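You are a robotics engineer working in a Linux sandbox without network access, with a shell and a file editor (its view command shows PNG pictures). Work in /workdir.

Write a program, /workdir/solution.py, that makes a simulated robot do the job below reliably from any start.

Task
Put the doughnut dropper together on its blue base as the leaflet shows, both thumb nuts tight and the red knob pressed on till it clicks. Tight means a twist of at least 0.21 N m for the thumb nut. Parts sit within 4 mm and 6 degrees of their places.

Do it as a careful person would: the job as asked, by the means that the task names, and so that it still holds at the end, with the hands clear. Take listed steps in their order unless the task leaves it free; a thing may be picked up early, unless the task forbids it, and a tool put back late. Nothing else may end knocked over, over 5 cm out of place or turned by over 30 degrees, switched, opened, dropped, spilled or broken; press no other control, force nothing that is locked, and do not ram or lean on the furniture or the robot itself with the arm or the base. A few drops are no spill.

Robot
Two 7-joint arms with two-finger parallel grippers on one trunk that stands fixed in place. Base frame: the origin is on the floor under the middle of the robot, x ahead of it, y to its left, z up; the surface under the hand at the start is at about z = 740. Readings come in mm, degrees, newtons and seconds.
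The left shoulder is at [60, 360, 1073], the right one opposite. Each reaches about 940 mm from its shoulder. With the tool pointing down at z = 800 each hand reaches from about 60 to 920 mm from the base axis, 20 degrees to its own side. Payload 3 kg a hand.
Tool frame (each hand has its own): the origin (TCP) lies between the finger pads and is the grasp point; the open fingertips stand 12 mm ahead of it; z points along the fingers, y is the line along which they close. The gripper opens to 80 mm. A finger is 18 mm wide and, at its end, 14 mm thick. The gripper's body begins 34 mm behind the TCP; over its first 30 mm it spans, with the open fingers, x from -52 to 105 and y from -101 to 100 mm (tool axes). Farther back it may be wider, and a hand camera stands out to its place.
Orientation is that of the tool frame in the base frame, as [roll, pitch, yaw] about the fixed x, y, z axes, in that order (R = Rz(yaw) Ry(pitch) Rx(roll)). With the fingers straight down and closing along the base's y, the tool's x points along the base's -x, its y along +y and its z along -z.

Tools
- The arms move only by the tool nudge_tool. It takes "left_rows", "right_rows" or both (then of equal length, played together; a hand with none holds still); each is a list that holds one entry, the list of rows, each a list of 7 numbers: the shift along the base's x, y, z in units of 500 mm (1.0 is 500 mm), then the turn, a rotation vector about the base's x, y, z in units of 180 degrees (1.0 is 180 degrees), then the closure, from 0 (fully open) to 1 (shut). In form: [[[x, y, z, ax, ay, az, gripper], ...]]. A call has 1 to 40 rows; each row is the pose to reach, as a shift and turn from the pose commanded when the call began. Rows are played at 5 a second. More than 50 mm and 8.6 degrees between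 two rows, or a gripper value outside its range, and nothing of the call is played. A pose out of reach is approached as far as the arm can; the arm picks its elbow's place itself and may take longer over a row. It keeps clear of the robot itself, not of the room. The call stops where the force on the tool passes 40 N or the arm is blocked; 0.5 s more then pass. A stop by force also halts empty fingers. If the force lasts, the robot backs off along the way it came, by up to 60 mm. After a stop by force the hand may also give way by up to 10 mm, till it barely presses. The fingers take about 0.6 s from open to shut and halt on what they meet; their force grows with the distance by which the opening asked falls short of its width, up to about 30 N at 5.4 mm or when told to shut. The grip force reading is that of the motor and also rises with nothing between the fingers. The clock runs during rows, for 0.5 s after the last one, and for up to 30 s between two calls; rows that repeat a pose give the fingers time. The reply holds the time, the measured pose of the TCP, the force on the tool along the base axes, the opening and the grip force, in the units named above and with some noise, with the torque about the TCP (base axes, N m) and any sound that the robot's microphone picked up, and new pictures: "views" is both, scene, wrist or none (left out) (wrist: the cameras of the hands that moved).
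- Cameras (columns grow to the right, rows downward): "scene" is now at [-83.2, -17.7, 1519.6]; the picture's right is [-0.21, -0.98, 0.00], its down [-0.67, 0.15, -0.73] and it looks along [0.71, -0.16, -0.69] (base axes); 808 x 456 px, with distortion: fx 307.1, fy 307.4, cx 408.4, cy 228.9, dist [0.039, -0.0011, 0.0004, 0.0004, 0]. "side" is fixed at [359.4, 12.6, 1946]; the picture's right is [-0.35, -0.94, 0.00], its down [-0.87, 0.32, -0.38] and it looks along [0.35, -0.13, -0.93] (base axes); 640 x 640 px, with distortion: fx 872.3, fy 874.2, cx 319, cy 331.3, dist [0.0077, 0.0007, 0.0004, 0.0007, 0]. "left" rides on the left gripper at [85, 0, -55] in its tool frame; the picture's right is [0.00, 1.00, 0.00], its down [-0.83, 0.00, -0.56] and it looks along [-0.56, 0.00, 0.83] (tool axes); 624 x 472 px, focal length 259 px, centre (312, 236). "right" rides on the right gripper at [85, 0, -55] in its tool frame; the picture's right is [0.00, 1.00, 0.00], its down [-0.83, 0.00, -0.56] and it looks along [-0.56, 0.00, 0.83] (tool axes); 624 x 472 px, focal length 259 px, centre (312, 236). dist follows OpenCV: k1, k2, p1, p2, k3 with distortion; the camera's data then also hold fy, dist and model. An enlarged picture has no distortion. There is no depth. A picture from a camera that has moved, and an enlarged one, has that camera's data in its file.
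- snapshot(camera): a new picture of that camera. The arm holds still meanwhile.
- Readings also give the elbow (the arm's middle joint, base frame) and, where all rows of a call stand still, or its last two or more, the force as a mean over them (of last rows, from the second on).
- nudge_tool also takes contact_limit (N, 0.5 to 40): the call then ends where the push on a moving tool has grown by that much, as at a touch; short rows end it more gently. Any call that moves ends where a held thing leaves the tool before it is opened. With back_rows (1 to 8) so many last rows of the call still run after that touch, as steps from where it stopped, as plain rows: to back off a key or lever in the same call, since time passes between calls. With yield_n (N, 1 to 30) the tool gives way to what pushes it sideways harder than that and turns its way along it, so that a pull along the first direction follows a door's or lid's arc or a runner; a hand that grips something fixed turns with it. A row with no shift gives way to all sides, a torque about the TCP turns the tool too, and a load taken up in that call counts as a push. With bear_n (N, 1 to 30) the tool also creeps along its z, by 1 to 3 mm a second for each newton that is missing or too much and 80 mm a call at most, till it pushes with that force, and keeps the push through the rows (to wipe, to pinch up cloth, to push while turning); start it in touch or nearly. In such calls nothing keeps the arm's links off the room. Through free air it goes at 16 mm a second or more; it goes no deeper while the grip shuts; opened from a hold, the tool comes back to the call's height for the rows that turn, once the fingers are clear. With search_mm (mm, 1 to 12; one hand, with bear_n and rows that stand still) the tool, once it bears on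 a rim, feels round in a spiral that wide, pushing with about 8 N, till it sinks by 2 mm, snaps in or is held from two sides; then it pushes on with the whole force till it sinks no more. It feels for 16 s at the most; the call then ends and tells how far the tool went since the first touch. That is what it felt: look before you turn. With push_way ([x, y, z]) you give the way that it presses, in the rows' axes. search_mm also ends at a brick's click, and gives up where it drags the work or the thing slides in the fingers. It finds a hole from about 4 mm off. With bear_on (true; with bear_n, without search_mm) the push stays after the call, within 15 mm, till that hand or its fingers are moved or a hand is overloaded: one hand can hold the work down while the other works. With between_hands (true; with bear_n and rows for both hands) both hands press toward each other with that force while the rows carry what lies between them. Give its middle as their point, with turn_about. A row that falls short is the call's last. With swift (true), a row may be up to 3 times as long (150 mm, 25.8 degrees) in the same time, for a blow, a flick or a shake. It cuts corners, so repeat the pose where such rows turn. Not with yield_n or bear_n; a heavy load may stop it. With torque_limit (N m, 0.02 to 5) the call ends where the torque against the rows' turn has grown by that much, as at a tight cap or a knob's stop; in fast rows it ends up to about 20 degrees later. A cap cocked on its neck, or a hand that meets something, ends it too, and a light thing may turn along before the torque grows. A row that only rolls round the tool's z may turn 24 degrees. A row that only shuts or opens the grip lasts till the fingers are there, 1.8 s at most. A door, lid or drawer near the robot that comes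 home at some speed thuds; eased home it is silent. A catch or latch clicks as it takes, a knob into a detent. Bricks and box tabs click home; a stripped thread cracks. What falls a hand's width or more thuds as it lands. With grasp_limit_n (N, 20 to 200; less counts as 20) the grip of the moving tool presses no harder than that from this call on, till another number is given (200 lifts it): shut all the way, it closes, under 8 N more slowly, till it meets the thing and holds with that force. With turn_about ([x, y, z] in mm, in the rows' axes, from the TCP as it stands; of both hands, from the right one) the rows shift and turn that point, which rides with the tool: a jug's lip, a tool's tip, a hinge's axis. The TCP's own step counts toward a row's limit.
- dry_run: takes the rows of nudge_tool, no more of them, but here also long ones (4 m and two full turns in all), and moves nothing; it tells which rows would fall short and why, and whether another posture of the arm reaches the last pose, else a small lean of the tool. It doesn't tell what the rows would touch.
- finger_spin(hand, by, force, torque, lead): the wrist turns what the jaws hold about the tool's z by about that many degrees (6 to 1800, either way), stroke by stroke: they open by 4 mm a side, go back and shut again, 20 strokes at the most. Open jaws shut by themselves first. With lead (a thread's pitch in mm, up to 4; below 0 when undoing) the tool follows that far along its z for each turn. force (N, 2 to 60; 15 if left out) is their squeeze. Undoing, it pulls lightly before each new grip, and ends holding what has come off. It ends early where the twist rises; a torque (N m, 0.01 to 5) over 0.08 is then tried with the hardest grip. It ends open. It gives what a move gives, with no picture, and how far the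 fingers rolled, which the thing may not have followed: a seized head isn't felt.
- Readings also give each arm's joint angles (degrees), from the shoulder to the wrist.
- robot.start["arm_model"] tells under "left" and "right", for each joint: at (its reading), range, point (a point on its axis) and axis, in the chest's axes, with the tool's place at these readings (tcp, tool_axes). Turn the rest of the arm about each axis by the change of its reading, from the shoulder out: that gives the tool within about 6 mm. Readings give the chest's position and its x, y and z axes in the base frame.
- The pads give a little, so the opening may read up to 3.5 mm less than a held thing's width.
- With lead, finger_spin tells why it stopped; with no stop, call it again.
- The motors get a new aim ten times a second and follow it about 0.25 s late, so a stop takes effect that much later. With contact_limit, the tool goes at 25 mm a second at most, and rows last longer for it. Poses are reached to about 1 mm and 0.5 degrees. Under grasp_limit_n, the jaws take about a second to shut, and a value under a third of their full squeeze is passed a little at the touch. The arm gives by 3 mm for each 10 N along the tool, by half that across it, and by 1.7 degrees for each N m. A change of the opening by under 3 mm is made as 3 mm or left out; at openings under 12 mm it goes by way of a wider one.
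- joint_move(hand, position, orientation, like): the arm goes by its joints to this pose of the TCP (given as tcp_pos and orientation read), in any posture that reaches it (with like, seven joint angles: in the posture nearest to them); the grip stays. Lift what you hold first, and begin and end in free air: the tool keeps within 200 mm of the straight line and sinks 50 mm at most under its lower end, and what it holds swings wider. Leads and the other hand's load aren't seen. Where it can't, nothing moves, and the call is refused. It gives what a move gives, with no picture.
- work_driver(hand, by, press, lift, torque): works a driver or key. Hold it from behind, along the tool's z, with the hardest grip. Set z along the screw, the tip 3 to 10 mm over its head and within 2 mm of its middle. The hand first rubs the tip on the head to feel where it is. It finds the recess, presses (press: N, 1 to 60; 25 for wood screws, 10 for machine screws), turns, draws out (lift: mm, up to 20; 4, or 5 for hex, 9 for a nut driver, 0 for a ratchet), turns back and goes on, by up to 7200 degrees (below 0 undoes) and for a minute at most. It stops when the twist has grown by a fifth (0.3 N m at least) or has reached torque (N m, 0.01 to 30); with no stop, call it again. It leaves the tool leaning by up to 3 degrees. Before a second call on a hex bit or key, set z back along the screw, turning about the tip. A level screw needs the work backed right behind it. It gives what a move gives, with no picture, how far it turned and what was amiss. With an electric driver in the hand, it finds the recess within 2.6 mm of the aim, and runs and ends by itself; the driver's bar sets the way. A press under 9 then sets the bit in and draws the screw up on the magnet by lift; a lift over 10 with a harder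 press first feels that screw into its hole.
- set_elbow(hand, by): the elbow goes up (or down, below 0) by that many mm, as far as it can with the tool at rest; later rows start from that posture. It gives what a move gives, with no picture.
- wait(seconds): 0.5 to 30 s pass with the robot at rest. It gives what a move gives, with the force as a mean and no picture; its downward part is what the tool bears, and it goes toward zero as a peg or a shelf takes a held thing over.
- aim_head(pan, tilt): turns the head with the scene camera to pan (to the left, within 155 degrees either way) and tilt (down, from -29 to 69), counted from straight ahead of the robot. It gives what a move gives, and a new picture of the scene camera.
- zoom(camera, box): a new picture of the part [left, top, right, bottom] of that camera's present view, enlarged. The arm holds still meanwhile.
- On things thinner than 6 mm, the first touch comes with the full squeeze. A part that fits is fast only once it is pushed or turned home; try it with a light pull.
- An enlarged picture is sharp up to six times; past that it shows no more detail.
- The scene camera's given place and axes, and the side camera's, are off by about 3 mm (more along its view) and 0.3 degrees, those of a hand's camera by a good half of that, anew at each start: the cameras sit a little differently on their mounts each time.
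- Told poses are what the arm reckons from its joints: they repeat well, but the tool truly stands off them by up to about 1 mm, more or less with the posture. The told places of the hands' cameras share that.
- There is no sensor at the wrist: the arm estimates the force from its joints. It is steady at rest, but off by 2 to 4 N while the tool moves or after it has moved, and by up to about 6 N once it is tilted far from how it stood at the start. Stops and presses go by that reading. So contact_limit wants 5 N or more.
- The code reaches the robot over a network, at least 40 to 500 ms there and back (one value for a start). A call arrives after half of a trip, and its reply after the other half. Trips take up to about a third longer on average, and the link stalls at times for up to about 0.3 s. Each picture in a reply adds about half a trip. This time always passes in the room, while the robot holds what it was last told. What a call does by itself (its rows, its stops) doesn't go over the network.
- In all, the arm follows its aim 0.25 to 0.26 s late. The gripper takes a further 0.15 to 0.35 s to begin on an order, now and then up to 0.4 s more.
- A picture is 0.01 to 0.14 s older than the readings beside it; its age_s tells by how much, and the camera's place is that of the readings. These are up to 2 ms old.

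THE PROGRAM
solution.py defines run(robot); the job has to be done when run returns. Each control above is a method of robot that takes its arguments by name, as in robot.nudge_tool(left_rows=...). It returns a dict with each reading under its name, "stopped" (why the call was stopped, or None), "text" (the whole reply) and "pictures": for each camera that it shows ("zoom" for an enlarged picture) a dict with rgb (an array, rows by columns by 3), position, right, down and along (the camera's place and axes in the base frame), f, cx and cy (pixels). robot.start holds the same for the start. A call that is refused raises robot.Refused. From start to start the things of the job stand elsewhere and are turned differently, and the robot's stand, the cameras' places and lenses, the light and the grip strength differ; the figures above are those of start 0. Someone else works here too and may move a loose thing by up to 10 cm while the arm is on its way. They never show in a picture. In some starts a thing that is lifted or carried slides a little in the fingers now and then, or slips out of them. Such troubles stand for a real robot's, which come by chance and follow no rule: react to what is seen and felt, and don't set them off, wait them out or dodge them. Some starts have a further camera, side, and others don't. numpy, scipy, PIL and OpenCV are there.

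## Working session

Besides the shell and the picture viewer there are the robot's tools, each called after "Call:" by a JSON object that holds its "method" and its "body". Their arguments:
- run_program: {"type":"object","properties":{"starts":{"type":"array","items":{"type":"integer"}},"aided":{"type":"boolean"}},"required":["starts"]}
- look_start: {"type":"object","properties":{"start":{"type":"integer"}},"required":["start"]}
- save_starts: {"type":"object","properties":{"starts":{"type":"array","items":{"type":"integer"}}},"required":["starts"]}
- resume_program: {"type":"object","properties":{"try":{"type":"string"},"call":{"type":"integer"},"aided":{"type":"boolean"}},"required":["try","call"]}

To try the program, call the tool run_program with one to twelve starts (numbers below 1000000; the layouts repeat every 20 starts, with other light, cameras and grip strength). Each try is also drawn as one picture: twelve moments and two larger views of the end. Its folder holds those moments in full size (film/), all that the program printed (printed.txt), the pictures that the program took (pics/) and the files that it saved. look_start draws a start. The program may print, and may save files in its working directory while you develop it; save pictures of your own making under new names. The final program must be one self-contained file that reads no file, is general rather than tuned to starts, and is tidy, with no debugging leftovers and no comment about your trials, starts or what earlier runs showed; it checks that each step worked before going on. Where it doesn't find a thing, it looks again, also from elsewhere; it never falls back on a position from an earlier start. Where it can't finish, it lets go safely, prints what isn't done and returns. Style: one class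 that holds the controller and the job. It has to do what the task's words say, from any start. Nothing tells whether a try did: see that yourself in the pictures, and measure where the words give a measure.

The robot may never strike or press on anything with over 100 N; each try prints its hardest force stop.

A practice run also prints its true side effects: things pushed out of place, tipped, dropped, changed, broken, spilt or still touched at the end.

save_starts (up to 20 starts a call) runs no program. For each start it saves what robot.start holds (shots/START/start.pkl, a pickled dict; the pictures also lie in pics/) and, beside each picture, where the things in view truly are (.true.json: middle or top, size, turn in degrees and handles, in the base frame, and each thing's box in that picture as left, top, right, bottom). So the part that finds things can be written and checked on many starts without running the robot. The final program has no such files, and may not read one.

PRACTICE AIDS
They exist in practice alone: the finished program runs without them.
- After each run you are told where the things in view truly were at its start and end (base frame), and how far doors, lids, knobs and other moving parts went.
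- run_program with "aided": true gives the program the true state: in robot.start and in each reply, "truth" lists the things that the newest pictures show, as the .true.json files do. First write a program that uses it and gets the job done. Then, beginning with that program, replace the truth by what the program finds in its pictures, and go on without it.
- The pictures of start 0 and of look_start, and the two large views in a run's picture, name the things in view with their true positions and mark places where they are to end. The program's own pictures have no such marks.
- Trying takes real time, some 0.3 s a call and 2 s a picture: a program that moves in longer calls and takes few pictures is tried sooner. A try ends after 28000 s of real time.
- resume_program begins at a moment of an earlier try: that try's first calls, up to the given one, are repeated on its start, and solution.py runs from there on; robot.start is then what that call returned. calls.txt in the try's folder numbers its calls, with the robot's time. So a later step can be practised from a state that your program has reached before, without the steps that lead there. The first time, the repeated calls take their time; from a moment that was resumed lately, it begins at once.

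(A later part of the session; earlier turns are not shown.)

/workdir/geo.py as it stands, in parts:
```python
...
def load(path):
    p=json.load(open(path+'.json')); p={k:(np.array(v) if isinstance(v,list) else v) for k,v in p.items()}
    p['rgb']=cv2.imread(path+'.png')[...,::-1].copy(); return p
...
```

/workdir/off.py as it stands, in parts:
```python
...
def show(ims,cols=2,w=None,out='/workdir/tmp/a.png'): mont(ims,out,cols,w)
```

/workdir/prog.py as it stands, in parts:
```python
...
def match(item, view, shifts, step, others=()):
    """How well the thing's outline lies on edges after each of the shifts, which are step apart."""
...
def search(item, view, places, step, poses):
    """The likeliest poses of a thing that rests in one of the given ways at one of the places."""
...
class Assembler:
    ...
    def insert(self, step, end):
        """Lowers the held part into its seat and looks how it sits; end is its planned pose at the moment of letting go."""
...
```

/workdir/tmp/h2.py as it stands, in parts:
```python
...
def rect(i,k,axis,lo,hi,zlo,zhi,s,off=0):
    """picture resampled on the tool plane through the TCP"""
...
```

```bash
cd /workdir && cat devrun.py plantest.py off.py tmp/h2.py ed.py build.sh lg.sh dev_solution.py; nproc; free -g
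```

```text
"""dev wrapper: logs calls, fits, truth; saves states for resuming; can inject drops"""
import sys,time,pickle,traceback,os,json,re
import numpy as np, cv2
import prog
from prog import *
np.set_printoptions(precision=1,suppress=True,linewidth=200)
TN={'base':'dropper base','drip pan':'drip pan','spacer tube':'spacer tube','bridge plate':'bridge plate','thumb nut':'thumb nut','forming sleeve':'forming sleeve','batter hopper':'batter hopper','plunger':'dropper plunger','knob':'plunger knob'}
SH={s.name:s for s in (BOARD,BASE,PAN,SPACER,BRIDGE,NUT,SLEEVE,HOPPER,PLUNGER,KNOB)}
def drawn(view,things,others=(),col=(0,255,0),text=None,im=None):
    if im is None: im=np.ascontiguousarray(view.rgb[...,::-1].astype(np.uint8))
    for t in things:
        P,_=outline(t,view,[o for o in list(others)+list(view.blockers) if o is not t])
        for u in project(view,P): cv2.circle(im,tuple(np.round((u-.5)*16).astype(int)),13,col,-1,cv2.LINE_AA,4)
    if text: cv2.putText(im,text,(4,14),0,.5,(0,255,255))
    return im
def dump_thing(t): return (getattr(t.shape,'name',None) or next(('H'+k for k,s in SH.items() if s.holder is t.shape),None),t.pose,[dump_thing(r) for r in t.riders],{k:v for k,v in vars(t).items() if k not in('shape','pose','riders')})
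def load_thing(d):
    t=thing(SH[d[0]] if d[0] in SH else SH[d[0][1:]].holder,d[1],[load_thing(r) for r in d[2]]); vars(t).update(d[3]); return t
LISTS=('loose','holders','lost')
def dump_state(a):
    d={}
    for k,v in vars(a).items():
        if k in('robot','held') or callable(v): continue
        if k in('board','base'): d[k]=dump_thing(v)
        elif k in LISTS: d[k]=[dump_thing(t) for t in v]
        elif k=='readings': d[k]={x:y for x,y in v.items() if x not in('pictures','truth')}
        else: d[k]=v
    return d
def load_state(a,d):
    a.lost=[]
    for k,v in d.items():
        setattr(a,k,load_thing(v) if k in('board','base') else [load_thing(t) for t in v] if k in LISTS else v)
    a.lost+=[p for p in a.loose if p.pose is None]; a.loose=[p for p in a.loose if p.pose is not None]
    a.held=None
def run(robot,resume=None,action=None,drops=(),skip=None,upto=None):
    """drops: dicts name, frac (of the carry), optional tilt (deg), nth (which carry of that name)"""
    f=open('out.txt','w',buffering=1); os.makedirs('dbg',exist_ok=True)
    S=Record(n=0,truth={},prev={},depth=0,t0=time.time(),a=None,views=0,quiet=False,stack=[],drops=[dict(d) for d in drops],task=0)
    def log(*x): print(f'[{S.n}]'+' '*S.depth,*x,file=f)
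    class Proxy:
        start=robot.start; Refused=robot.Refused
        def __getattr__(s,name):
            def g(inject=True,**k):
                h='left' if 'left_rows' in k or k.get('hand')=='left' else 'right'
                a=S.a
                if inject and name=='nudge_tool' and a.holding(h) and S.stack[-1:]==['bring'] and len(k[h+'_rows'][0])>6:
                    d=next((d for d in S.drops if d['name'] in a.held.part.shape.name),None)
                    if d:
                        S.drops.remove(d)
                        if d.get('frac') is not None:
                            rows=k[h+'_rows'][0]; n=max(1,int(d['frac']*len(rows))); op=1-min(80,a.opening(h)+16)/80
                            log('INJECT drop',d)
                            if d.get('tilt'):
                                a.readings.update(g(False,**{h+'_rows':[rows[:n]]}))
                                t=a.tool(h); v=t[:3,1]*d['tilt']; m=int(abs(d['tilt'])/8)+1; up=d.get('up',40)
                                rr=[[0,0,up/500*i/m,*(v*i/m/180),rows[0][6]] for i in range(1,m+1)]
                                g(False,**{h+'_rows':[rr+[rr[-1]]+[rr[-1][:6]+[op]]*4]})
                            else:
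                                rows=rows+[rows[-1]]*4
                                g(False,**{h+'_rows':[(rows[:n]+[r[:6]+[op] for r in rows[n:n+4]])[-40:]]})
                            return g(False,**{h+'_rows':[[[0,0,0.02,0,0,0,op]]*2+[[0,0,0.02,0,0,0,1]]*3]})
                S.n+=1; r=getattr(robot,name)(**k)
                extra=[x for x in r['text'].split('\n') if not x.startswith(('left_','right_','clock','chest','head pan','right joints allow','left joints allow'))]
                if name not in('zoom','snapshot') and h+'_tcp_pos' in r:
                    ex=' | '.join(extra).replace('the force on the tool changed by as much as was asked','TOUCH').replace("; the commanded pose now lies on the row's line, as far along as the tool got",'')
                    log('   .',name[:11],h[0],len(k[h+'_rows'][0]) if h+'_rows' in k else '',{x:y for x,y in k.items() if 'rows' not in x and x not in('hand','position','orientation','like')} or '','t',r['clock'],np.array(r[h+'_tcp_pos']),'o',r[h+'_opening'],'F',r[h+'_force'],'q',np.round(r[h+'_joint angles']).astype(int),'elb',np.round(r[h+'_elbow']).astype(int),ex)
                if r.get('truth'):
                    T={}
                    for t in r['truth']: T.setdefault(t['name'],[]).append(t)
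                    S.truth=T
                    for n,ts in T.items():
                        for t in ts:
                            old=S.prev.get(n,[])
                            if old and len(old)>=len(ts) and min(np.linalg.norm(np.subtract(t['centre'],o['centre'])) for o in old)>3 and not(S.a.held and TN[S.a.held.part.shape.name]==n): log('   TRUTH moved',n,t['centre'],'yaw',t['yaw'],'tilt',t['tilt'])
                        if len(ts)>=len(S.prev.get(n,[])): S.prev[n]=ts
                return r
            return g
    ofit=prog.fit; oview=prog.make_view; obest=prog.best_fit
    def mview(p,c,b=()):
        v=oview(p,c,b); v.n=S.n; v.ims=[]
        pickle.dump(dict(rgb=cv2.imencode('.png',p['rgb'])[1],f=p['f'],cx=p['cx'],cy=p['cy'],camera=c,truth=S.truth,state={k:x for k,x in dump_state(S.a).items() if k not in('cameras','arms')},held=S.a.held and (S.a.held.hand,S.a.held.part.shape.name,S.a.held.pose),blockers=[x.pose for x in b],stack=list(S.stack)),open(f'dbg/{S.n:03d}.pkl','wb'))
        cv2.imwrite(f'dbg/{S.n:03d}.jpg',p['rgb'][...,::-1])
        return v
    def report(item,views,others,pose,sup):
        name=getattr(item.shape,'name','pads'); m=carry(pose,item.shape.middle) if pose is not None else np.zeros(3)
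        ts=S.truth.get(TN.get(name),[]); e=''
        if ts:
            t=min(ts,key=lambda t:np.linalg.norm(m-t['centre'])); e=f"err {m-t['centre']} ttilt {t['tilt']}"
        if pose is None: return log('   fit',name,'none')
        log('   fit',name,[v.n for v in views],'sup',round(sup,2),m,'tilt',round(float(tilt(pose)),1),'d',m-middle_of(item) if item.pose is not None else '',e)
        for v in views:
            im=drawn(v,[moved(item,pose)],others,(0,255,0) if sup>SEEN else (0,0,255),None if v.ims else f'{v.n} {name} {round(sup,2)}',v.ims[0] if v.ims else None); v.ims[:]=[im]; cv2.imwrite(f'dbg/{v.n:03d}.jpg',im)
    def lfit(item,views,others,*a,**k):
        pose,sup=ofit(item,views,others,*a,**k)
        if sys._getframe(1).f_code.co_name in('line_up','measure'): report(item,views,others,pose,sup)
        return pose,sup
    def lbest(item,poses,views,others,*a,**k):
        pose,sup=obest(item,poses,views,others,*a,**k)
        if sys._getframe(1).f_code.co_name!='measure': report(item,views,others,pose,sup)
        return pose,sup
    prog.fit=lfit; prog.make_view=mview; prog.best_fit=lbest
    if resume:
        d=pickle.load(open(resume,'rb')); Proxy.start=dict(pickle.load(open('/workdir/shots/0/start.pkl','rb'))); S.n=d.pop('n'); skip=d.pop('task',skip) if skip is None else skip; d.pop('task',0)
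    class Dev(Assembler):
        def tasks(self): return list(Assembler.tasks(self))[skip:upto]
    def wrap(name):
        o=getattr(Assembler,name)
        def g(a,*x,**k):
            if name=='persist': S.task+=1
            if name in('persist','survey','mount') and not a.held: pickle.dump(dict(dump_state(a),n=S.n,task=(skip or 0)+S.task-1),open(f'dbg/state{S.n:03d}.st','wb'))
            if name not in('persist',): log(name,*[getattr(getattr(y,'shape',None),'name','') if not isinstance(y,str) else y for y in x[:1]],f'(real {time.time()-S.t0:.0f}s)')
            S.depth+=1; S.stack.append(name)
            before=a.held and a.held.pose
            try: r=o(a,*x,**k)
            except RuntimeError as e:
                if not hasattr(e,'seen'): e.seen=1; log('TROUBLE',e)
                raise
            finally: S.depth-=1; S.stack.pop()
            if name=='plan':
                t0,t1=r.start@r.grip.pose,r.end@r.grip.pose; ang=lambda t:(round(float(np.degrees(np.arctan2(t[1,1],t[0,1])))-90),round(float(tilt(t@DOWN))))
                log('  ->',r.hand,'final' if r.final else f'STAGE tilt {tilt(r.end):.0f}','cost',round(r.cost,2),'yaw/lean',ang(t0),ang(t1),t0[:3,3],t1[:3,3])
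            if name=='follow_held' and (r>3 or length((a.held.pose-before)[:3,3])>2.5): log('  -> held change',(a.held.pose-before)[:3,3],turn_between(before,a.held.pose))
            if name=='calibrate': log('  ->',np.round((a.mounts[x[0]]-CAMERA_MOUNT)[:3,3],2).tolist())
            if name=='inspect': log('  -> inspect',r)
            if name=='approach': log('  -> rider',x[0].pose[:3,3])
            return r
        setattr(Dev,name,g)
    for n in 'persist calibrate survey measure_base mount plan take bring insert set_down tighten follow_held press prepare free_hands inspect straighten approach'.split():
        if hasattr(Assembler,n): wrap(n)
    a=S.a=Dev(Proxy())
    if resume: load_state(a,d)
    try:
        if action: action(a,log)
        else: a.run()
        log('END real',round(time.time()-S.t0))
    except Exception: log('CRASH',traceback.format_exc()); print('CRASH')
    finally: prog.fit=ofit; prog.make_view=oview; prog.best_fit=obest
def start_number(): return int(re.search(r'start(\d+)',os.getcwd())[1])
"""offline: can lying parts be brought to their seats?"""
import sys,glob
from off import *
def state(run,k):
    for f in sorted(glob.glob(f'runs/{run}/dbg/state*.st')):
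        d=pickle.load(open(f,'rb'))
        if len(d['base'][2])==k and d['holders']: d.pop('n'); d.pop('task',0); a=Assembler(Fake()); load_state(a,d); return a
rng=np.random.default_rng(int(sys.argv[1]))
for k,angle in eval(sys.argv[2]):
    step=LEAFLET[k]
    for trial in range(int(sys.argv[3])):
        a=state('019_start'+str(rng.choice([9,11,14,18,19])),k)
        part=next(p for p in a.loose if p.shape is step.shape); ter=a.terrain(part)
        while True:
            u=rng.uniform(); p=middle_of(part)*u+a.seat_pose(step)[:3,3]*(1-u)+rng.normal(0,35,3)
            pose=shift(*a.floor(p[None])[0])@turn(z=rng.uniform(0,360))@resting_poses(step.shape,[angle],1000)[0]
            if lift_needed(ter,carry(pose,step.shape.dots),1)<1: break
        part.pose=pose; out=[]; t=time.time()
        for _ in range(5):
            try: r=a.plan(part,step)
            except RuntimeError as e: out.append(str(e)); break
            t0,t1=r.start@r.grip.pose,r.end@r.grip.pose; ang=lambda t:int(round(float(tilt(t@DOWN)))*np.sign(t[2,0]+1e-9))
            out.append(f"{r.hand[0]} {'final' if r.final else 'to %d'%tilt(r.end)} c{r.cost:.1f} lean {ang(t0)},{ang(t1)} z{t1[2,3]-752:.0f}")
            if r.final: break
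            part.pose=a.fallen(part,r.end)
        print(step.shape.name,angle,np.round(middle_of(thing(step.shape,pose))-a.base.pose[:3,3]).astype(int)[:2],'hd',int(np.degrees(np.arctan2(pose[1,2],pose[0,2]))),out,f'{time.time()-t:.0f}s',flush=True)
"""offline helpers"""
import pickle,time,sys,glob
import numpy as np, cv2
import prog, devrun
from prog import *
from devrun import drawn,load_state,load_thing,SH,TN
from mont import mont
class Fake:
    start=pickle.load(open('/workdir/shots/0/start.pkl','rb'))
    class Refused(Exception): pass
def ld(run,n):
    d=pickle.load(open(glob.glob(f'/workdir/runs/{run}*/dbg/{n:03d}.pkl')[0],'rb'))
    a=Assembler(Fake()); load_state(a,d['state'])
    v=make_view(dict(rgb=cv2.imdecode(d['rgb'],1),f=d['f'],cx=d['cx'],cy=d['cy']),d['camera'])
    v.truth=d['truth']; v.a=a; v.d=d; v.hand=None
    for h in HANDS:
        if d['blockers'] and np.allclose(d['blockers'][0],a.tool(h)): v.blockers=[thing(fingers(a.opening(h)),a.tool(h))]; v.hand=h
    return v
def show(ims,cols=2,w=None,out='/workdir/tmp/a.png'): mont(ims,out,cols,w)
import sys; sys.path.insert(0,'/workdir')
from off import *
D=pickle.load(open('runs/023_start0/hand.pkl','rb'))
def rect(i,k,axis,lo,hi,zlo,zhi,s,off=0):
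    """picture resampled on the tool plane through the TCP"""
    t,rgb,cam,f,c,op=D[i][k]
    v=make_view(dict(rgb=rgb,f=f,cx=c[0],cy=c[1]),cam)
    U,Z=np.meshgrid(np.arange(lo,hi,1/s),np.arange(zlo,zhi,1/s))
    P=np.zeros(U.shape+(3,)); P[...,axis]=U; P[...,2]=Z; P[...,1-axis]=off
    im=np.ascontiguousarray(sample(v.rgb,project(v,carry(t,P.reshape(-1,3))).reshape(U.shape+(2,)))[...,::-1].astype(np.uint8))
    for u in range(lo//10*10,hi,10):
        for z in range(zlo//10*10,zhi,10): cv2.circle(im,(int((u-lo)*s),int((z-zlo)*s)),1,(0,255,0) if u%50 and z%50 else (0,0,255),-1)
    for u in range(lo//50*50,hi,50): cv2.putText(im,str(u),(int((u-lo)*s),12),0,.45,(0,0,255))
    for z in range(zlo//50*50,zhi,50): cv2.putText(im,str(z),(0,int((z-zlo)*s)),0,.45,(0,0,255))
    print(i,np.round(carry(np.linalg.inv(t),cam[:3,3])),op)
    return im
if __name__=='__main__': show([rect(0,0,0,-110,130,-180,20,3),rect(2,0,1,-120,120,-180,20,3)],2)
def sub(f,a,b):
    f='/workdir/src/'+f; s=open(f).read(); assert s.count(a)==1,(f,a,s.count(a)); open(f,'w').write(s.replace(a,b))
def method(name,new,f='e_job.py',indent='    '):
    """replace a def (with its body) by new text; new='' deletes"""
    import re
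    f='/workdir/src/'+f; s=open(f).read()
    m=re.search(r'^'+indent+r'def '+name+r'\(.*?(?=^'+indent+r'(def |# ----|@)|^[^\s]|\Z)',s,re.S|re.M); assert m,name
    tail=m[0][len(m[0].rstrip('\n')):]
    open(f,'w').write(s[:m.start()]+(new.strip('\n')+tail if new else '')+s[m.end():])
def func(name,new,f): method(name,new,f,'')
cd /workdir; cat src/*.py > prog.py
# usage: lg.sh run [from [to]] [all]
f=$(ls -d /workdir/runs/$1*/ | head -1)out.txt
awk -v a=${2:-0} -v b=${3:-99999} '{n=substr($1,2)+0; if($1!~/^\[/ || (n>=a&&n<=b)) print}' $f | if [ -z "$4" ]; then grep -vE "^\[[0-9]+\] +\. ((nudge_tool|joint_move) .*\] $)|^\[[0-9]+\] +(plan|follow_held|take|insert|bring|approach) "; else cat; fi | sed -E 's/ elb \[[^]]*\]//; s/ +/ /g; s/\[ /[/g' | cut -c1-200
import sys; sys.path.insert(0,'/workdir')
import devrun
def run(robot): devrun.run(robot)
2
               total        used        free      shared  buff/cache   available
Mem:               3           0           3           0           0           3
Swap:              0           0           0
```

```bash
cd /workdir && ls runs | tr '\n' ' ' && ls runs/020_start0 && for s in 0 3 10 13 17; do echo == $s; grep -E "finger_spin|TRUTH moved dropper base|-> rider|tighten" runs/020_start$s/out.txt | sed -E 's/\{[^}]*\}//; s/ F \[.*elb \[[^]]*\]//; s/ +/ /g; s/the twist at the wrist rose to the torque asked for/ROSE/' | cut -c1-190 | head -34; done
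```

```text
002_start0 003_start0 004_start0 005_start0 006_start0 006_start14 006_start5 007_start0 008_start0 009_start0 010_start0 011_start0 012_start0 013_start0 014_start0 015_start1 016_start1 016_start3 017_start1 018_start0 018_start2 018_start3 018_start4 018_start5 018_start6 018_start7 018_start8 019_start0 019_start10 019_start11 019_start12 019_start13 019_start14 019_start15 019_start16 019_start17 019_start18 019_start19 019_start9 020_start0 020_start10 020_start12 020_start13 020_start15 020_start17 020_start3 020_start7 021_start0 022_start0 023_start0 calls.txt
dbg
film
film.png
out.txt
pics
printed.txt
solution.py
== 0
[164] tighten thumb nut (real 478s)
[167] -> rider [ 0.1 -80.1 100.1]
[171] . finger_spin r t 447.5 [ 746.8 -209.3 866.5] o 41.8 fingers rolled: 1040.0 | strokes: 7
[177] -> rider [ 0.1 -80.1 96.6]
[181] . finger_spin r t 526.7 [ 746.9 -210. 861.9] o 42.4 fingers rolled: 1040.0 | strokes: 7
[187] -> rider [ 0.2 -80.1 93. ]
[191] . finger_spin r t 611.8 [ 743.7 -212.5 864.3] o 42.8 fingers rolled: 1040.0 | strokes: 7
[197] -> rider [ 0.1 -80.1 92.8]
[201] . finger_spin r t 658.7 [ 743.6 -210.8 862.6] o 42.7 fingers rolled: 143.0 | strokes: 5 | stopped: ROSE
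[208] -> rider [ 0.1 -80.2 92.7]
[212] . finger_spin r t 709.3 [ 742.6 -211.8 862.6] o 42.7 fingers rolled: 143.0 | strokes: 5 | stopped: ROSE
[219] -> rider [ 0.1 -80.1 93. ]
[223] . finger_spin r t 767.0 [ 742.5 -211.8 862.8] o 43.1 fingers rolled: 360.0 | strokes: 5 | stopped: ROSE
[230] -> rider [ 0.1 -80.1 92.7]
[234] . finger_spin r t 836.5 [ 741.4 -212.2 862.9] o 42.7 fingers rolled: 202.0 | strokes: 8 | stopped: ROSE
[239] -> rider [ 0.1 -80.1 92.8]
[243] . finger_spin r t 874.5 [ 741.6 -212.4 862.9] o 42.7 fingers rolled: 175.0 | strokes: 4 | stopped: ROSE
[250] tighten thumb nut (real 1062s)
[254] -> rider [ 0.1 -80.1 92.8]
[258] . finger_spin r t 926.8 [ 741.1 -212.7 863.1] o 42.1 fingers rolled: 180.0 | strokes: 4 | stopped: ROSE
[265] -> rider [ 0.1 -80.1 92.9]
[269] . finger_spin r t 994.5 [ 740.4 -212.6 862.9] o 42.7 fingers rolled: 355.0 | strokes: 7 | stopped: ROSE
[276] -> rider [ 0.1 -80. 92.8]
[280] . finger_spin r t 1037.4 [ 739.3 -213.3 863. ] o 42.2 fingers rolled: 154.0 | strokes: 4 | stopped: ROSE
[287] -> rider [ 0.1 -80.1 92.6]
[291] . finger_spin r t 1095.6 [ 738.6 -214. 864.7] o 42.7 fingers rolled: 381.0 | strokes: 5 | stopped: ROSE
[298] -> rider [ 0.1 -80.2 92.9]
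[302] . finger_spin r t 1141.6 [ 738. -214.3 863.2] o 42.7 fingers rolled: 201.0 | strokes: 4 | stopped: ROSE
[309] -> rider [ 0.1 -80.1 92.9]
[313] . finger_spin r t 1207.1 [ 737.1 -214.8 863.4] o 42.7 fingers rolled: 349.0 | strokes: 7 | stopped: ROSE
[320] -> rider [ 0.1 -80.2 92.8]
[324] . finger_spin r t 1302.1 [ 736.6 -214.9 863.8] o 42.7 fingers rolled: 623.0 | strokes: 9 | stopped: ROSE
[332] -> rider [ 0.1 -80. 92.8]
[336] . finger_spin r t 1351.2 [ 735.6 -215.2 862.8] o 42.7 fingers rolled: 175.0 | strokes: 4 | stopped: ROSE
== 3
[143] tighten thumb nut (real 453s)
[146] -> rider [ 0. -79.9 100.1]
[150] . finger_spin r t 419.9 [ 773.5 -212.7 866.8] o 41.7 fingers rolled: 1040.0 | strokes: 7
[156] -> rider [ 0.1 -80. 96.6]
[160] . finger_spin r t 502.2 [ 773.3 -213.3 863.4] o 42.3 fingers rolled: 1030.0 | strokes: 7
[166] -> rider [ 0. -80. 93.1]
[170] . finger_spin r t 547.4 [ 772.9 -213.5 863.5] o 41.7 fingers rolled: 229.0 | strokes: 4 | stopped: ROSE
[177] -> rider [ 0.1 -80.1 92.9]
[181] . finger_spin r t 582.9 [ 772.7 -213.2 863.7] o 43.2 fingers rolled: 56.0 | strokes: 2 | stopped: ROSE
[186] -> rider [ 0.1 -80.1 92.8]
[226] tighten thumb nut (real 875s)
[230] -> rider [ 0. 80. 100.1]
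[234] . finger_spin r t 786.5 [770.8 -53.4 867.6] o 42.6 fingers rolled: 1030.0 | strokes: 7
[240] -> rider [ 0.1 80. 96.6]
[244] . finger_spin r t 866.0 [770.6 -53.1 863.6] o 42.9 fingers rolled: 1030.0 | strokes: 7
[250] -> rider [ 0.1 79.9 92.9]
[254] . finger_spin r t 919.3 [770.8 -52.8 861.9] o 42.6 fingers rolled: 197.0 | strokes: 5 | stopped: ROSE
[261] -> rider [ 0.2 79.8 92.6]
[265] . finger_spin r t 951.8 [770.8 -52.9 863. ] o 41.7 fingers rolled: 2.0 | strokes: 2 | stopped: ROSE
[272] -> rider [ 0.1 79.8 92.6]
[372] -> rider [ 2.1 0.3 223.6]
[380] -> rider [ 2.1 0. 222.6]
[390] -> rider [ -0.8 -0.2 222.6]
== 10
[152] tighten thumb nut (real 437s)
[155] -> rider [ -0.1 -79.8 100.5]
[159] . finger_spin r t 398.6 [ 762.1 -204.6 863.2] o 41.8 fingers rolled: 1040.0 | strokes: 7
[165] -> rider [ -0.1 -79.9 97. ]
[169] . finger_spin r t 477.8 [ 761.8 -204.8 859.3] o 42.5 fingers rolled: 1030.0 | strokes: 7
[175] -> rider [ -0.1 -80. 93.4]
[179] . finger_spin r t 516.0 [ 761.8 -205.7 861.6] o 41.6 fingers rolled: 103.0 | strokes: 4 | stopped: ROSE
[186] -> rider [ -0.2 -79.8 92.8]
[209] tighten thumb nut (real 739s)
[214] -> rider [ -0.1 80.1 100.7]
[218] . finger_spin r t 654.2 [759.6 -45.5 863.5] o 41.8 fingers rolled: 1030.0 | strokes: 7
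[224] -> rider [-0.1 80. 97.2]
[228] . finger_spin r t 733.2 [759.4 -45.6 860.3] o 42.5 fingers rolled: 1030.0 | strokes: 7
[234] -> rider [-0. 80. 93.6]
[238] . finger_spin r t 775.8 [759.7 -45.7 863. ] o 42.7 fingers rolled: 159.0 | strokes: 4 | stopped: ROSE
[245] -> rider [-0.1 80. 93. ]
[249] . finger_spin r t 853.6 [759. -45.5 861.1] o 42.9 fingers rolled: 315.0 | strokes: 7
[256] -> rider [-0. 80. 92.9]
[260] . finger_spin r t 909.8 [758.4 -45.4 861.9] o 42.7 fingers rolled: 225.0 | strokes: 5 | stopped: ROSE
[267] -> rider [-0. 80. 92.9]
[271] . finger_spin r t 1009.3 [757.9 -44.4 861.3] o 42.7 fingers rolled: 829.0 | strokes: 10 | stopped: ROSE
[278] -> rider [-0. 80. 93.]
[282] . finger_spin r t 1067.7 [756.8 -44.9 861.4] o 42.7 fingers rolled: 232.0 | strokes: 5 | stopped: ROSE
[289] -> rider [-0. 80. 93.1]
[293] . finger_spin r t 1149.5 [756.9 -44. 862. ] o 42.7 fingers rolled: 412.0 | strokes: 8 | stopped: ROSE
[301] tighten thumb nut (real 1389s)
[305] -> rider [-0. 80. 93.1]
[309] . finger_spin r t 1232.2 [756.7 -43.1 861.2] o 42.7 fingers rolled: 409.0 | strokes: 7 | stopped: ROSE
[317] -> rider [-0.1 80. 93.1]
[321] . finger_spin r t 1300.9 [756.3 -42.3 861.9] o 42.0 fingers rolled: 391.0 | strokes: 6 | stopped: ROSE
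[328] -> rider [-0. 80. 93.2]
[332] . finger_spin r t 1384.4 [756. -41.7 862.2] o 41.8 fingers rolled: 568.0 | strokes: 8 | stopped: ROSE
[340] -> rider [-0. 80. 92.9]
[344] . finger_spin r t 1476.0 [754.8 -40.7 861.2] o 41.8 fingers rolled: 659.0 | strokes: 8
== 13
[150] tighten thumb nut (real 451s)
[153] -> rider [ -0.1 -79.8 100.5]
[157] . finger_spin r t 406.1 [ 770.3 -202. 866.6] o 41.7 fingers rolled: 1030.0 | strokes: 7
[163] -> rider [ -0.1 -79.9 97.1]
[167] . finger_spin r t 485.6 [ 770. -202.1 862.8] o 42.8 fingers rolled: 1030.0 | strokes: 7
[173] -> rider [ -0.1 -79.9 93.5]
[177] . finger_spin r t 527.3 [ 770.6 -201.7 862.1] o 42.6 fingers rolled: 167.0 | strokes: 4 | stopped: ROSE
[184] -> rider [ -0.1 -80. 93.1]
[188] . finger_spin r t 605.1 [ 768. -202.7 864.3] o 42.6 fingers rolled: 850.0 | strokes: 6
[194] -> rider [ -0.1 -79.9 93. ]
[198] . finger_spin r t 692.9 [ 767.1 -204.8 864.5] o 42.6 fingers rolled: 1030.0 | strokes: 8
[204] -> rider [ -0.1 -80. 93. ]
[208] . finger_spin r t 778.9 [ 765.2 -205.5 861.5] o 42.6 fingers rolled: 850.0 | strokes: 9
[214] -> rider [ -0.1 -79.9 93. ]
[218] . finger_spin r t 861.6 [ 765.2 -205.3 861. ] o 42.6 fingers rolled: 779.0 | strokes: 8 | stopped: ROSE
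[223] -> rider [ -0.1 -79.9 93. ]
[227] . finger_spin r t 927.0 [ 763.1 -204.5 862.9] o 42.6 fingers rolled: 419.0 | strokes: 7 | stopped: ROSE
[234] tighten thumb nut (real 1189s)
[238] -> rider [ -0.1 -79.9 93. ]
[242] . finger_spin r t 1012.1 [ 762.9 -206.2 862.6] o 42.6 fingers rolled: 730.0 | strokes: 8
[248] -> rider [ -0.1 -79.9 93.1]
[252] . finger_spin r t 1053.2 [ 762.3 -206.3 862.4] o 41.7 fingers rolled: 177.0 | strokes: 4 | stopped: ROSE
[259] -> rider [ -0.1 -79.9 92.9]
[263] . finger_spin r t 1139.1 [ 760.6 -206.9 864.1] o 42.6 fingers rolled: 1030.0 | strokes: 7
[269] -> rider [ -0.1 -79.9 93. ]
[273] . finger_spin r t 1180.0 [ 761.1 -206.9 862.4] o 41.7 fingers rolled: 177.0 | strokes: 4 | stopped: ROSE
[280] -> rider [ -0.1 -79.9 92.8]
[284] . finger_spin r t 1266.6 [ 759. -209.7 863.7] o 41.4 fingers rolled: 1030.0 | strokes: 7
[290] -> rider [ -0.1 -79.9 92.9]
[294] . finger_spin r t 1347.9 [ 758.4 -208.8 861. ] o 41.7 fingers rolled: 630.0 | strokes: 8 | stopped: ROSE
[302] -> rider [ -0.1 -79.8 92.9]
[306] . finger_spin r t 1421.4 [ 757.4 -208.8 862.8] o 41.7 fingers rolled: 567.0 | strokes: 6 | stopped: ROSE
[313] -> rider [ -0.1 -79.9 92.9]
[317] . finger_spin r t 1500.5 [ 755.8 -209. 861.5] o 42.0 fingers rolled: 425.0 | strokes: 8
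== 17
[151] tighten thumb nut (real 464s)
[154] -> rider [ -0.1 -79.8 100.6]
[158] . finger_spin r t 407.4 [ 765. -202.5 865.7] o 41.9 fingers rolled: 1030.0 | strokes: 7
[164] -> rider [ -0.1 -79.8 96.9]
[168] . finger_spin r t 486.3 [ 765.1 -202.7 862. ] o 42.2 fingers rolled: 1030.0 | strokes: 7
[174] -> rider [ -0.2 -79.9 93.4]
[178] . finger_spin r t 525.2 [ 764.8 -202.1 862.7] o 42.9 fingers rolled: 134.0 | strokes: 4 | stopped: ROSE
[185] -> rider [ -0.1 -79.8 93.1]
[189] . finger_spin r t 586.4 [ 764. -202.6 862.7] o 42.6 fingers rolled: 303.0 | strokes: 5 | stopped: ROSE
[196] -> rider [ -0.1 -79.8 92.9]
[200] . finger_spin r t 638.5 [ 763.3 -202.8 864.1] o 42.6 fingers rolled: 143.0 | strokes: 5 | stopped: ROSE
[207] -> rider [ -0.1 -79.8 92.8]
[211] . finger_spin r t 720.1 [ 762.4 -203.9 863.2] o 42.9 fingers rolled: 479.0 | strokes: 8
[219] -> rider [ -0.1 -79.9 92.8]
[223] . finger_spin r t 779.0 [ 762.1 -203.6 863.8] o 42.6 fingers rolled: 206.0 | strokes: 5 | stopped: ROSE
[230] -> rider [ -0.1 -79.9 92.9]
[234] . finger_spin r t 853.2 [ 761.4 -204.3 862.3] o 41.9 fingers rolled: 242.0 | strokes: 7 | stopped: ROSE
[242] tighten thumb nut (real 1103s)
[246] -> rider [ -0.1 -79.9 92.7]
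[250] . finger_spin r t 943.7 [ 760.8 -203.9 862.8] o 42.6 fingers rolled: 386.0 | strokes: 8 | stopped: ROSE
[257] -> rider [ -0.1 -79.9 92.9]
[261] . finger_spin r t 1028.4 [ 759.9 -205.4 862.1] o 41.6 fingers rolled: 564.0 | strokes: 8 | stopped: ROSE
[269] -> rider [ -0.1 -79.9 93.1]
[273] . finger_spin r t 1084.5 [ 758.6 -204.9 863.6] o 41.9 fingers rolled: 149.0 | strokes: 5 | stopped: ROSE
[280] -> rider [ -0.1 -79.8 92.9]
[284] . finger_spin r t 1155.8 [ 756.7 -206.1 863.7] o 41.6 fingers rolled: 567.0 | strokes: 6 | stopped: ROSE
[291] -> rider [ -0.2 -79.8 93. ]
[295] . finger_spin r t 1249.0 [ 753.4 -207.9 865.3] o 41.6 fingers rolled: 865.0 | strokes: 8 | stopped: ROSE
[302] -> rider [ -0.1 -79.9 93. ]
[306] . finger_spin r t 1294.8 [ 752.6 -208.2 863.2] o 41.9 fingers rolled: 186.0 | strokes: 4 | stopped: ROSE
[313] -> rider [ -0.1 -79.9 92.8]
[317] . finger_spin r t 1334.6 [ 752.6 -207.9 862.3] o 41.9 fingers rolled: 61.0 | strokes: 4 | stopped: ROSE
[322] -> rider [ -0.1 -79.9 92.9]
[345] tighten thumb nut (real 1670s)
```

```bash
cd /workdir && cat > nutyaw.py <<'EOF'
"""nut's true turn relative to the base at each look during tightening"""
import sys,re,pickle,glob,numpy as np
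for run in sys.argv[1:]:
  for d in sorted(glob.glob(f'runs/{run}*')):
    L=open(d+'/out.txt').read().split('\n'); out=[]; first={}; spin=''
    for l in L:
        m=re.match(r'\[(\d+)\]',l)
        if 'finger_spin' in l and 'rolled' in l:
            spin=re.search(r'rolled: (-?\d+)',l)[1]+('R' if 'rose to the' in l else 'r' if 'stopped' in l else '')
        if 'fit thumb nut' in l and m:
            n=int(m[1])
            try: T=pickle.load(open(f'{d}/dbg/{n:03d}.pkl','rb'))
            except Exception: continue
            if 'tighten' not in T['stack']: continue
            tr=T['truth']; b=tr['dropper base'][0]
            c=np.array([float(x) for x in re.search(r'sup \S+ \[([^\]]*)\]',l)[1].split()])
            t=min(tr['thumb nut'],key=lambda t:np.linalg.norm(c-t['centre'])); side=t['centre'][1]>b['centre'][1]
            y=t['yaw']-b['yaw']
            if side not in first: first[side]=y; out.append(f'\n   nut{int(side)} y0 {y:.0f} z {t["centre"][2]}:')
            else: out.append(f'{spin}>{(first[side]-y)%360:.0f}')
            spin=''
    print(d,' '.join(out))
EOF
python3 nutyaw.py 018 019 020 2>&1 | cut -c1-220
```

```text
Traceback (most recent call last):
  File "/workdir/nutyaw.py", line 14, in <module>
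    if 'tighten' not in T['stack']: continue
                        ~^^^^^^^^^
KeyError: 'stack'
```

```bash
cd /workdir && sed -i "s/if 'tighten' not in T\['stack'\]: continue/if not intight: continue/; s/        m=re.match(r'\\\\\[(\\\\d+)\\\\\]',l)/&\n        if re.search(r'\\\\] +(tighten|mount) ',l): intight='tighten' in l/" nutyaw.py && sed -n 5,10p nutyaw.py && python3 nutyaw.py 018 019 020 2>&1 | cut -c1-220
```

```text
    L=open(d+'/out.txt').read().split('\n'); out=[]; first={}; spin=''
    for l in L:
        m=re.match(r'\[(\d+)\]',l)
        if re.search(r'\] +(tighten|mount) ',l): intight='tighten' in l
        if 'finger_spin' in l and 'rolled' in l:
            spin=re.search(r'rolled: (-?\d+)',l)[1]+('R' if 'rose to the' in l else 'r' if 'stopped' in l else '')
Traceback (most recent call last):
  File "/workdir/nutyaw.py", line 15, in <module>
    if not intight: continue
           ^^^^^^^
NameError: name 'intight' is not defined
```

```bash
cd /workdir && sed -i "s/out=\[\]; first={}; spin=''/out=[]; first={}; spin=''; intight=False/" nutyaw.py && python3 nutyaw.py 018 019 020 2>&1 | cut -c1-220
```

```text
runs/018_start0 
runs/018_start2 
runs/018_start3 
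runs/018_start4 
runs/018_start5 
runs/018_start6 
runs/018_start7 
runs/018_start8 
runs/019_start0 
   nut1 y0 -49 z 853.0: 
   nut0 y0 234 z 853.0:
runs/019_start10 
   nut0 y0 -65 z 853.0: 
   nut1 y0 202 z 854.0:
runs/019_start11 
   nut0 y0 -66 z 853.0: 
   nut1 y0 253 z 853.0:
runs/019_start12 
   nut1 y0 -47 z 853.0: 
   nut0 y0 237 z 853.0:
runs/019_start13 
   nut0 y0 -62 z 853.0: 
   nut1 y0 250 z 853.0:
runs/019_start14 
   nut1 y0 -53 z 853.0: 
   nut0 y0 236 z 853.0:
runs/019_start15 
runs/019_start16 
   nut0 y0 -66 z 853.0: 
   nut1 y0 251 z 853.0:
runs/019_start17 
runs/019_start18 
   nut0 y0 -65 z 853.0: 
   nut1 y0 249 z 853.0:
runs/019_start19 
   nut0 y0 -66 z 853.0: 
   nut1 y0 250 z 853.0:
runs/019_start9 
   nut0 y0 -50 z 853.0: 
   nut1 y0 246 z 853.0:
runs/020_start0 
   nut0 y0 -45 z 860.0: 1040>321 1040>281 1040>21 143R>20 143R>21 360R>21 202R>23 
   nut1 y0 -88 z 760.0: >22 180R>22 355R>24 154R>23 381R>23 201R>23 349R>24 623R>24 175R>357 >24 175R>25 175R>25 414R>25 382>25 455R>26 415R>27 246R>26 182R>355 >27 415R>27 545R>27 179R>28 1030>28 482R>28 851>28 570R>29 
runs/020_start10 
   nut0 y0 -44 z 860.0: 1040>321 1030>273 103R>21 
   nut1 y0 -89 z 860.0: 1030>312 1030>259 159R>16 315>19 225R>22 829R>23 232R>23 412R>25 409R>25 391R>25 568R>26 659>26 386R>26 408R>27 269R>27 1030>28 176R>29 746R>28 570R>28 1030>30 726R>30 603>31 479>31 212R>31 325R>3
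runs/020_start12 
runs/020_start13 
   nut0 y0 -45 z 860.0: 1030>310 1030>250 167R>20 850>21 1030>23 850>24 779R>25 
   nut1 y0 273 z 760.0: >27 730>26 177R>26 1030>27 177R>27 1030>27 630R>28 567R>29 425>356 >28 36R>28 >3 1030>313 1020>244 917R>24 766R>25 592R>25 261R>25 413R>26 593R>27 239R>27 596R>27 593R>28 233R>29 387R>29 238R>29 8
runs/020_start15 
runs/020_start17 
   nut0 y0 -44 z 860.0: 1030>311 1030>259 134R>21 303R>22 143R>23 479>25 206R>26 
   nut1 y0 272 z 760.0: >26 386R>28 564R>28 149R>29 567R>29 865R>30 186R>30 61R>30 >2 1030>312 1020>249 124R>26 206R>27 424R>29 367R>29 479R>30 335R>30 393R>31 851>32 1R>32
runs/020_start3 
   nut0 y0 -44 z 860.0: 1040>322 1030>274 229R>20 56R>21 
   nut1 y0 74 z 860.0: 1030>310 1030>265 197R>15 2R>17
runs/020_start7 
```

```bash
cd /workdir && for d in runs/018* runs/019* runs/020*; do grep -B4 -E "left the tool" $d/out.txt | grep -E "nudge_tool|left the tool" | tail -2 | sed -E 's/\{[^}]*\}//; s/ F \[.*elb \[[^]]*\]//; s/ +/ /g; s/stopped: //; s/the commanded pose is now the measured one//' | cut -c1-150 | sed "s|^|${d#runs/} |"; done; echo; grep -c "left the tool" runs/018*/out.txt runs/019*/out.txt runs/020*/out.txt | tr '\n' ' ' | sed 's|runs/||g; s|/out.txt||g'; echo; grep -E "TROUBLE" runs/019*/out.txt runs/020*/out.txt | sed -E 's|runs/||; s|/out.txt||; s/ +/ /g' | awk '{k=$1; sub(/:.*/,"",k); $1=""; c[k $0]++} END{for(x in c) print x, c[x]}' | sort
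```

```text
018_start3 [160] . nudge_tool l 2 t 343.9 [795.6 97.9 832.9] o 4.2 stops so far: 2
018_start3 [161] . nudge_tool l 4 t 346.0 [795.5 98.1 878.3] o 0.0 the right forearm leant on something, up to 7 N | stops so far: 2 | stopped in row 4 (left han
018_start7 [85] . nudge_tool r 14 t 164.1 [ 728.7 -336.7 880.1] o 59.8 stopped in row 4 (right hand): the held thing left the tool; 
019_start12 [114] . nudge_tool r 4 t 252.8 [690.8 15.6 810. ] o 0.0 stopped in row 4 (right hand): the held thing left the tool; 
019_start12 [257] . nudge_tool r 20 t 874.9 [ 793.1 -340.2 917.7] o 0.0 heard: thud | stopped in row 5 (right hand): the held thing left the tool; 
019_start15 [31] . nudge_tool l 21 t 79.2 [ 728. -106.4 827.7] o 0.0 stopped in row 20 (left hand): the held thing left the tool; 
020_start0 [128] . nudge_tool r 3 t 289.3 [ 745.1 -129.2 880.2] o 69.5 
020_start0 [129] . nudge_tool r 7 t 290.8 [ 745.6 -129.4 856.9] o 59.5 stopped in row 6 (right hand): the held thing left the tool; 
020_start12 [80] . nudge_tool l 16 t 193.1 [791.5 -4.4 932.9] o 0.0 heard: thud | stopped in row 8 (left hand): the held thing left the tool; 
020_start13 [706] . nudge_tool l 2 t 3537.8 [810.5 95.8 834. ] o 4.5 
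020_start13 [707] . nudge_tool l 4 t 3539.1 [810.8 96.1 878. ] o 0.0 stopped in row 4 (left hand): the held thing left the tool; 
020_start15 [130] . nudge_tool r 14 t 295.3 [719.9 -81.6 885.6] o 0.0 stopped in row 7 (right hand): the held thing left the tool; 
020_start3 [194] . nudge_tool r 2 t 615.3 [694.2 66. 767.1] o 26.7 
020_start3 [195] . nudge_tool r 4 t 617.1 [694.8 65.6 812.1] o 0.0 stopped in row 4 (right hand): the held thing left the tool; 
020_start7 [53] . nudge_tool r 15 t 118.8 [763.5 23.8 869.2] o 0.0 stopped in row 1 (right hand): the held thing left the tool; 

018_start0:0 018_start2:0 018_start3:1 018_start4:0 018_start5:0 018_start6:0 018_start7:1 018_start8:0 019_start0:0 019_start10:0 019_start11:0 019_start12:2 019_start13:0 019_start14:0 019_start15:1 019_start16:0 019_start17:0 019_start18:0 019_start19:0 019_start9:0 020_start0:1 020_start10:0 020_start12:1 020_start13:1 020_start15:1 020_start17:0 020_start3:1 020_start7:1 
019_start10 TROUBLE no hand can get at it or bring it on from where it is 6
019_start12 TROUBLE it slipped out of the fingers 2
019_start15 TROUBLE it slipped out of the fingers 1
019_start15 TROUBLE no hand can get at it or bring it on from where it is 5
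019_start16 TROUBLE it doesn't sit right 1
019_start17 TROUBLE it doesn't go into its place 1
019_start17 TROUBLE no hand can get at it or bring it on from where it is 5
020_start0 TROUBLE it doesn't get tight 6
020_start0 TROUBLE it slipped out of the fingers 1
020_start10 TROUBLE it doesn't get tight 3
020_start12 TROUBLE it slipped out of the fingers 1
020_start12 TROUBLE no hand can get at it 7
020_start13 TROUBLE it doesn't get tight 5
020_start13 TROUBLE it slipped out of the fingers 1
020_start15 TROUBLE it slipped out of the fingers 1
020_start15 TROUBLE no hand can get at it 7
020_start17 TROUBLE it doesn't get tight 2
020_start17 TROUBLE the fingers didn't close on it as they should 1
020_start3 TROUBLE it slipped out of the fingers 1
020_start7 TROUBLE it slipped out of the fingers 1
020_start7 TROUBLE no hand can get at it 7
```

```bash
cd /workdir && cat > tmp/h3.py <<'EOF'
import sys; sys.path.insert(0,'/workdir/tmp')
from h2 import *
show([rect(3,1,1,-55,55,-45,20,7),rect(4,1,1,-55,55,-45,20,7),rect(0,1,0,-55,55,-45,20,7,off=-54*np.sign(1)),rect(6,1,0,-55,55,-45,20,7,off=54)],2)
EOF
python3 tmp/h3.py
```

```text
3 [329.  -1. -56.] 40.0
4 [330.  -2. -56.] 0.0
0 [  1. 329. -56.] 80.0
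6 [ 217. -247.  -56.] 0.0
```

View /workdir/tmp/a.png

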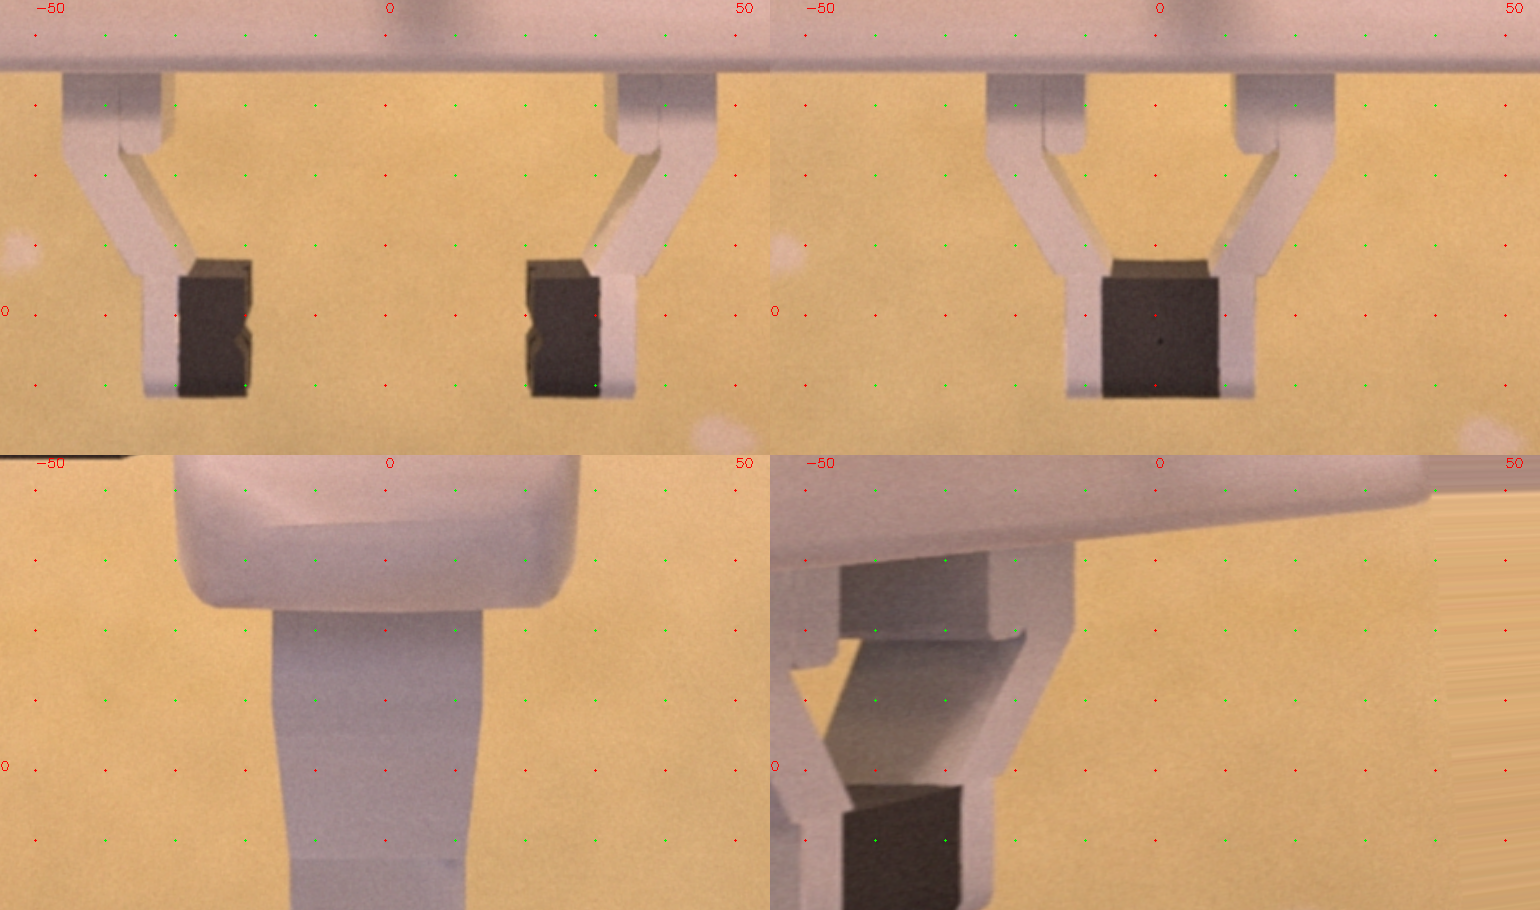

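```bash
cd /workdir && grep -n "finger_spin" runs/020_start13/calls.txt | head -4 | cut -c1-200; cat > solution.py <<'EOF'
import re
import numpy as np
def run(robot):
    def yaw():
        r=robot.snapshot(camera='right'); T=r['truth']
        n=min([t for t in T if t['name']=='thumb nut'],key=lambda t:t['centre'][1]); b=[t for t in T if t['name']=='dropper base']
        return n['yaw'],b and b[0]['yaw'],b and b[0]['centre']
    print(yaw())
    for t,by in [(0.06,400),(0.1,90),(0.15,90),(0.2,90),(0.2,90),(0.22,90),(0.24,90),(0.24,90),(0.26,90),(0.26,90),(0.28,90),(0.28,90),(0.3,90),(0.3,90),(0.26,90),(0.24,90),(0.24,90),(0.22,90)]:
        r=robot.finger_spin(hand='right',by=by,force=60,torque=t,lead=1.25)
        print(t,re.search(r'rolled: *(\S+)',r['text'])[1],re.search(r'strokes: *(\S+)',r['text'])[1],str(r['stopped'])[:45],r['right_tcp_pos'][2],yaw())
EOF
```

```text
157:157 406.1 s finger_spin
167:167 485.6 s finger_spin
177:177 527.3 s finger_spin
188:188 605.1 s finger_spin
```

Call:
{"method": "resume_program", "body": {"try": "runs/020_start13", "call": 176, "aided": true}}

```text
start 13: the program ran to its end; ended at 767 s after 37 calls; force stops 0; side effects: none; picture: runs/024_start13/film.png
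truly, at the start (base frame, mm): dropper base middle [771.0, -122.0, 807.0], turned -90.0 degrees; drip pan middle [723.0, 169.0, 764.0], turned -90.0 degrees; bridge plate middle [712.0, -376.0, 770.0], turned -90.0 degrees; forming sleeve middle [806.0, -292.0, 774.0], turned -90.0 degrees; batter hopper middle [848.0, 133.0, 795.0], turned -90.0 degrees; dropper plunger middle [830.0, -447.0, 839.0], turned 0.0 degrees; spacer tube middle [762.0, 33.0, 787.0], turned -90.0 degrees; spacer tube middle [822.0, 33.0, 787.0], turned -90.0 degrees; plunger knob middle [805.0, -372.0, 766.0], turned 180.0 degrees; thumb nut middle [697.0, 79.0, 760.0], turned 180.0 degrees; thumb nut middle [697.0, 19.0, 760.0], turned 180.0 degrees; doughnut dropper board middle [831.0, -122.0, 762.0], turned -90.0 degrees
truly, at the end (base frame, mm): dropper base middle [771.0, -123.0, 807.0], turned -91.0 degrees; drip pan middle [771.0, -122.0, 779.0], turned -136.0 degrees; bridge plate middle [772.0, -123.0, 841.0], turned -91.0 degrees; forming sleeve middle [806.0, -292.0, 774.0], turned -90.0 degrees; batter hopper middle [848.0, 133.0, 795.0], turned -90.0 degrees; dropper plunger middle [830.0, -447.0, 839.0], turned 0.0 degrees; spacer tube middle [770.0, -203.0, 802.0], turned -130.0 degrees; spacer tube middle [772.0, -43.0, 802.0], turned -152.0 degrees; plunger knob middle [805.0, -372.0, 766.0], turned 180.0 degrees; thumb nut middle [698.0, 79.0, 760.0], turned 180.0 degrees; thumb nut middle [770.0, -203.0, 853.0], turned -160.0 degrees; doughnut dropper board middle [832.0, -122.0, 762.0], turned -90.0 degrees; leaflet middle [1109.0, -128.0, 873.0], turned -91.0 degrees
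(-26.0, -91.0, [771.0, -122.0, 807.0])
0.06 91.0 3 the twist at the wrist rose to the torque ask 862.1 (-128.0, -91.0, [771.0, -122.0, 807.0])
0.1 2.0 2 the twist at the wrist rose to the torque ask 862.0 (-139.0, -91.0, [771.0, -122.0, 807.0])
0.15 1.0 2 the twist at the wrist rose to the torque ask 862.3 (-142.0, -91.0, [771.0, -122.0, 807.0])
0.2 2.0 2 the twist at the wrist rose to the torque ask 862.4 (-151.0, -91.0, [771.0, -122.0, 807.0])
0.2 1.0 2 the twist at the wrist rose to the torque ask 862.6 (-153.0, -91.0, [771.0, -122.0, 807.0])
0.22 1.0 2 the twist at the wrist rose to the torque ask 862.6 (-155.0, -91.0, [771.0, -122.0, 807.0])
0.24 1.0 2 the twist at the wrist rose to the torque ask 862.6 (-156.0, -91.0, [771.0, -123.0, 807.0])
0.24 1.0 2 the twist at the wrist rose to the torque ask 862.4 (-156.0, -91.0, [771.0, -123.0, 807.0])
0.26 1.0 2 the twist at the wrist rose to the torque ask 862.5 (-156.0, -91.0, [771.0, -123.0, 807.0])
0.26 0.0 2 the twist at the wrist rose to the torque ask 862.6 (-157.0, -91.0, [771.0, -123.0, 807.0])
0.28 1.0 2 the twist at the wrist rose to the torque ask 862.6 (-157.0, -91.0, [771.0, -123.0, 807.0])
0.28 1.0 2 the twist at the wrist rose to the torque ask 862.7 (-157.0, -91.0, [771.0, -123.0, 807.0])
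0.3 1.0 2 the twist at the wrist rose to the torque ask 863.0 (-157.0, -91.0, [771.0, -123.0, 807.0])
0.3 31.0 2 the twist at the wrist rose to the torque ask 862.6 (-158.0, -91.0, [771.0, -123.0, 807.0])
0.26 60.0 3 the twist at the wrist rose to the torque ask 863.0 (-159.0, -91.0, [771.0, -123.0, 807.0])
0.24 90.0 2 None 863.3 (-159.0, -91.0, [771.0, -123.0, 807.0])
0.24 1.0 2 the twist at the wrist rose to the torque ask 863.4 (-159.0, -91.0, [771.0, -123.0, 807.0])
0.22 0.0 2 the twist at the wrist rose to the torque ask 863.4 (-160.0, -91.0, [771.0, -123.0, 807.0])
```

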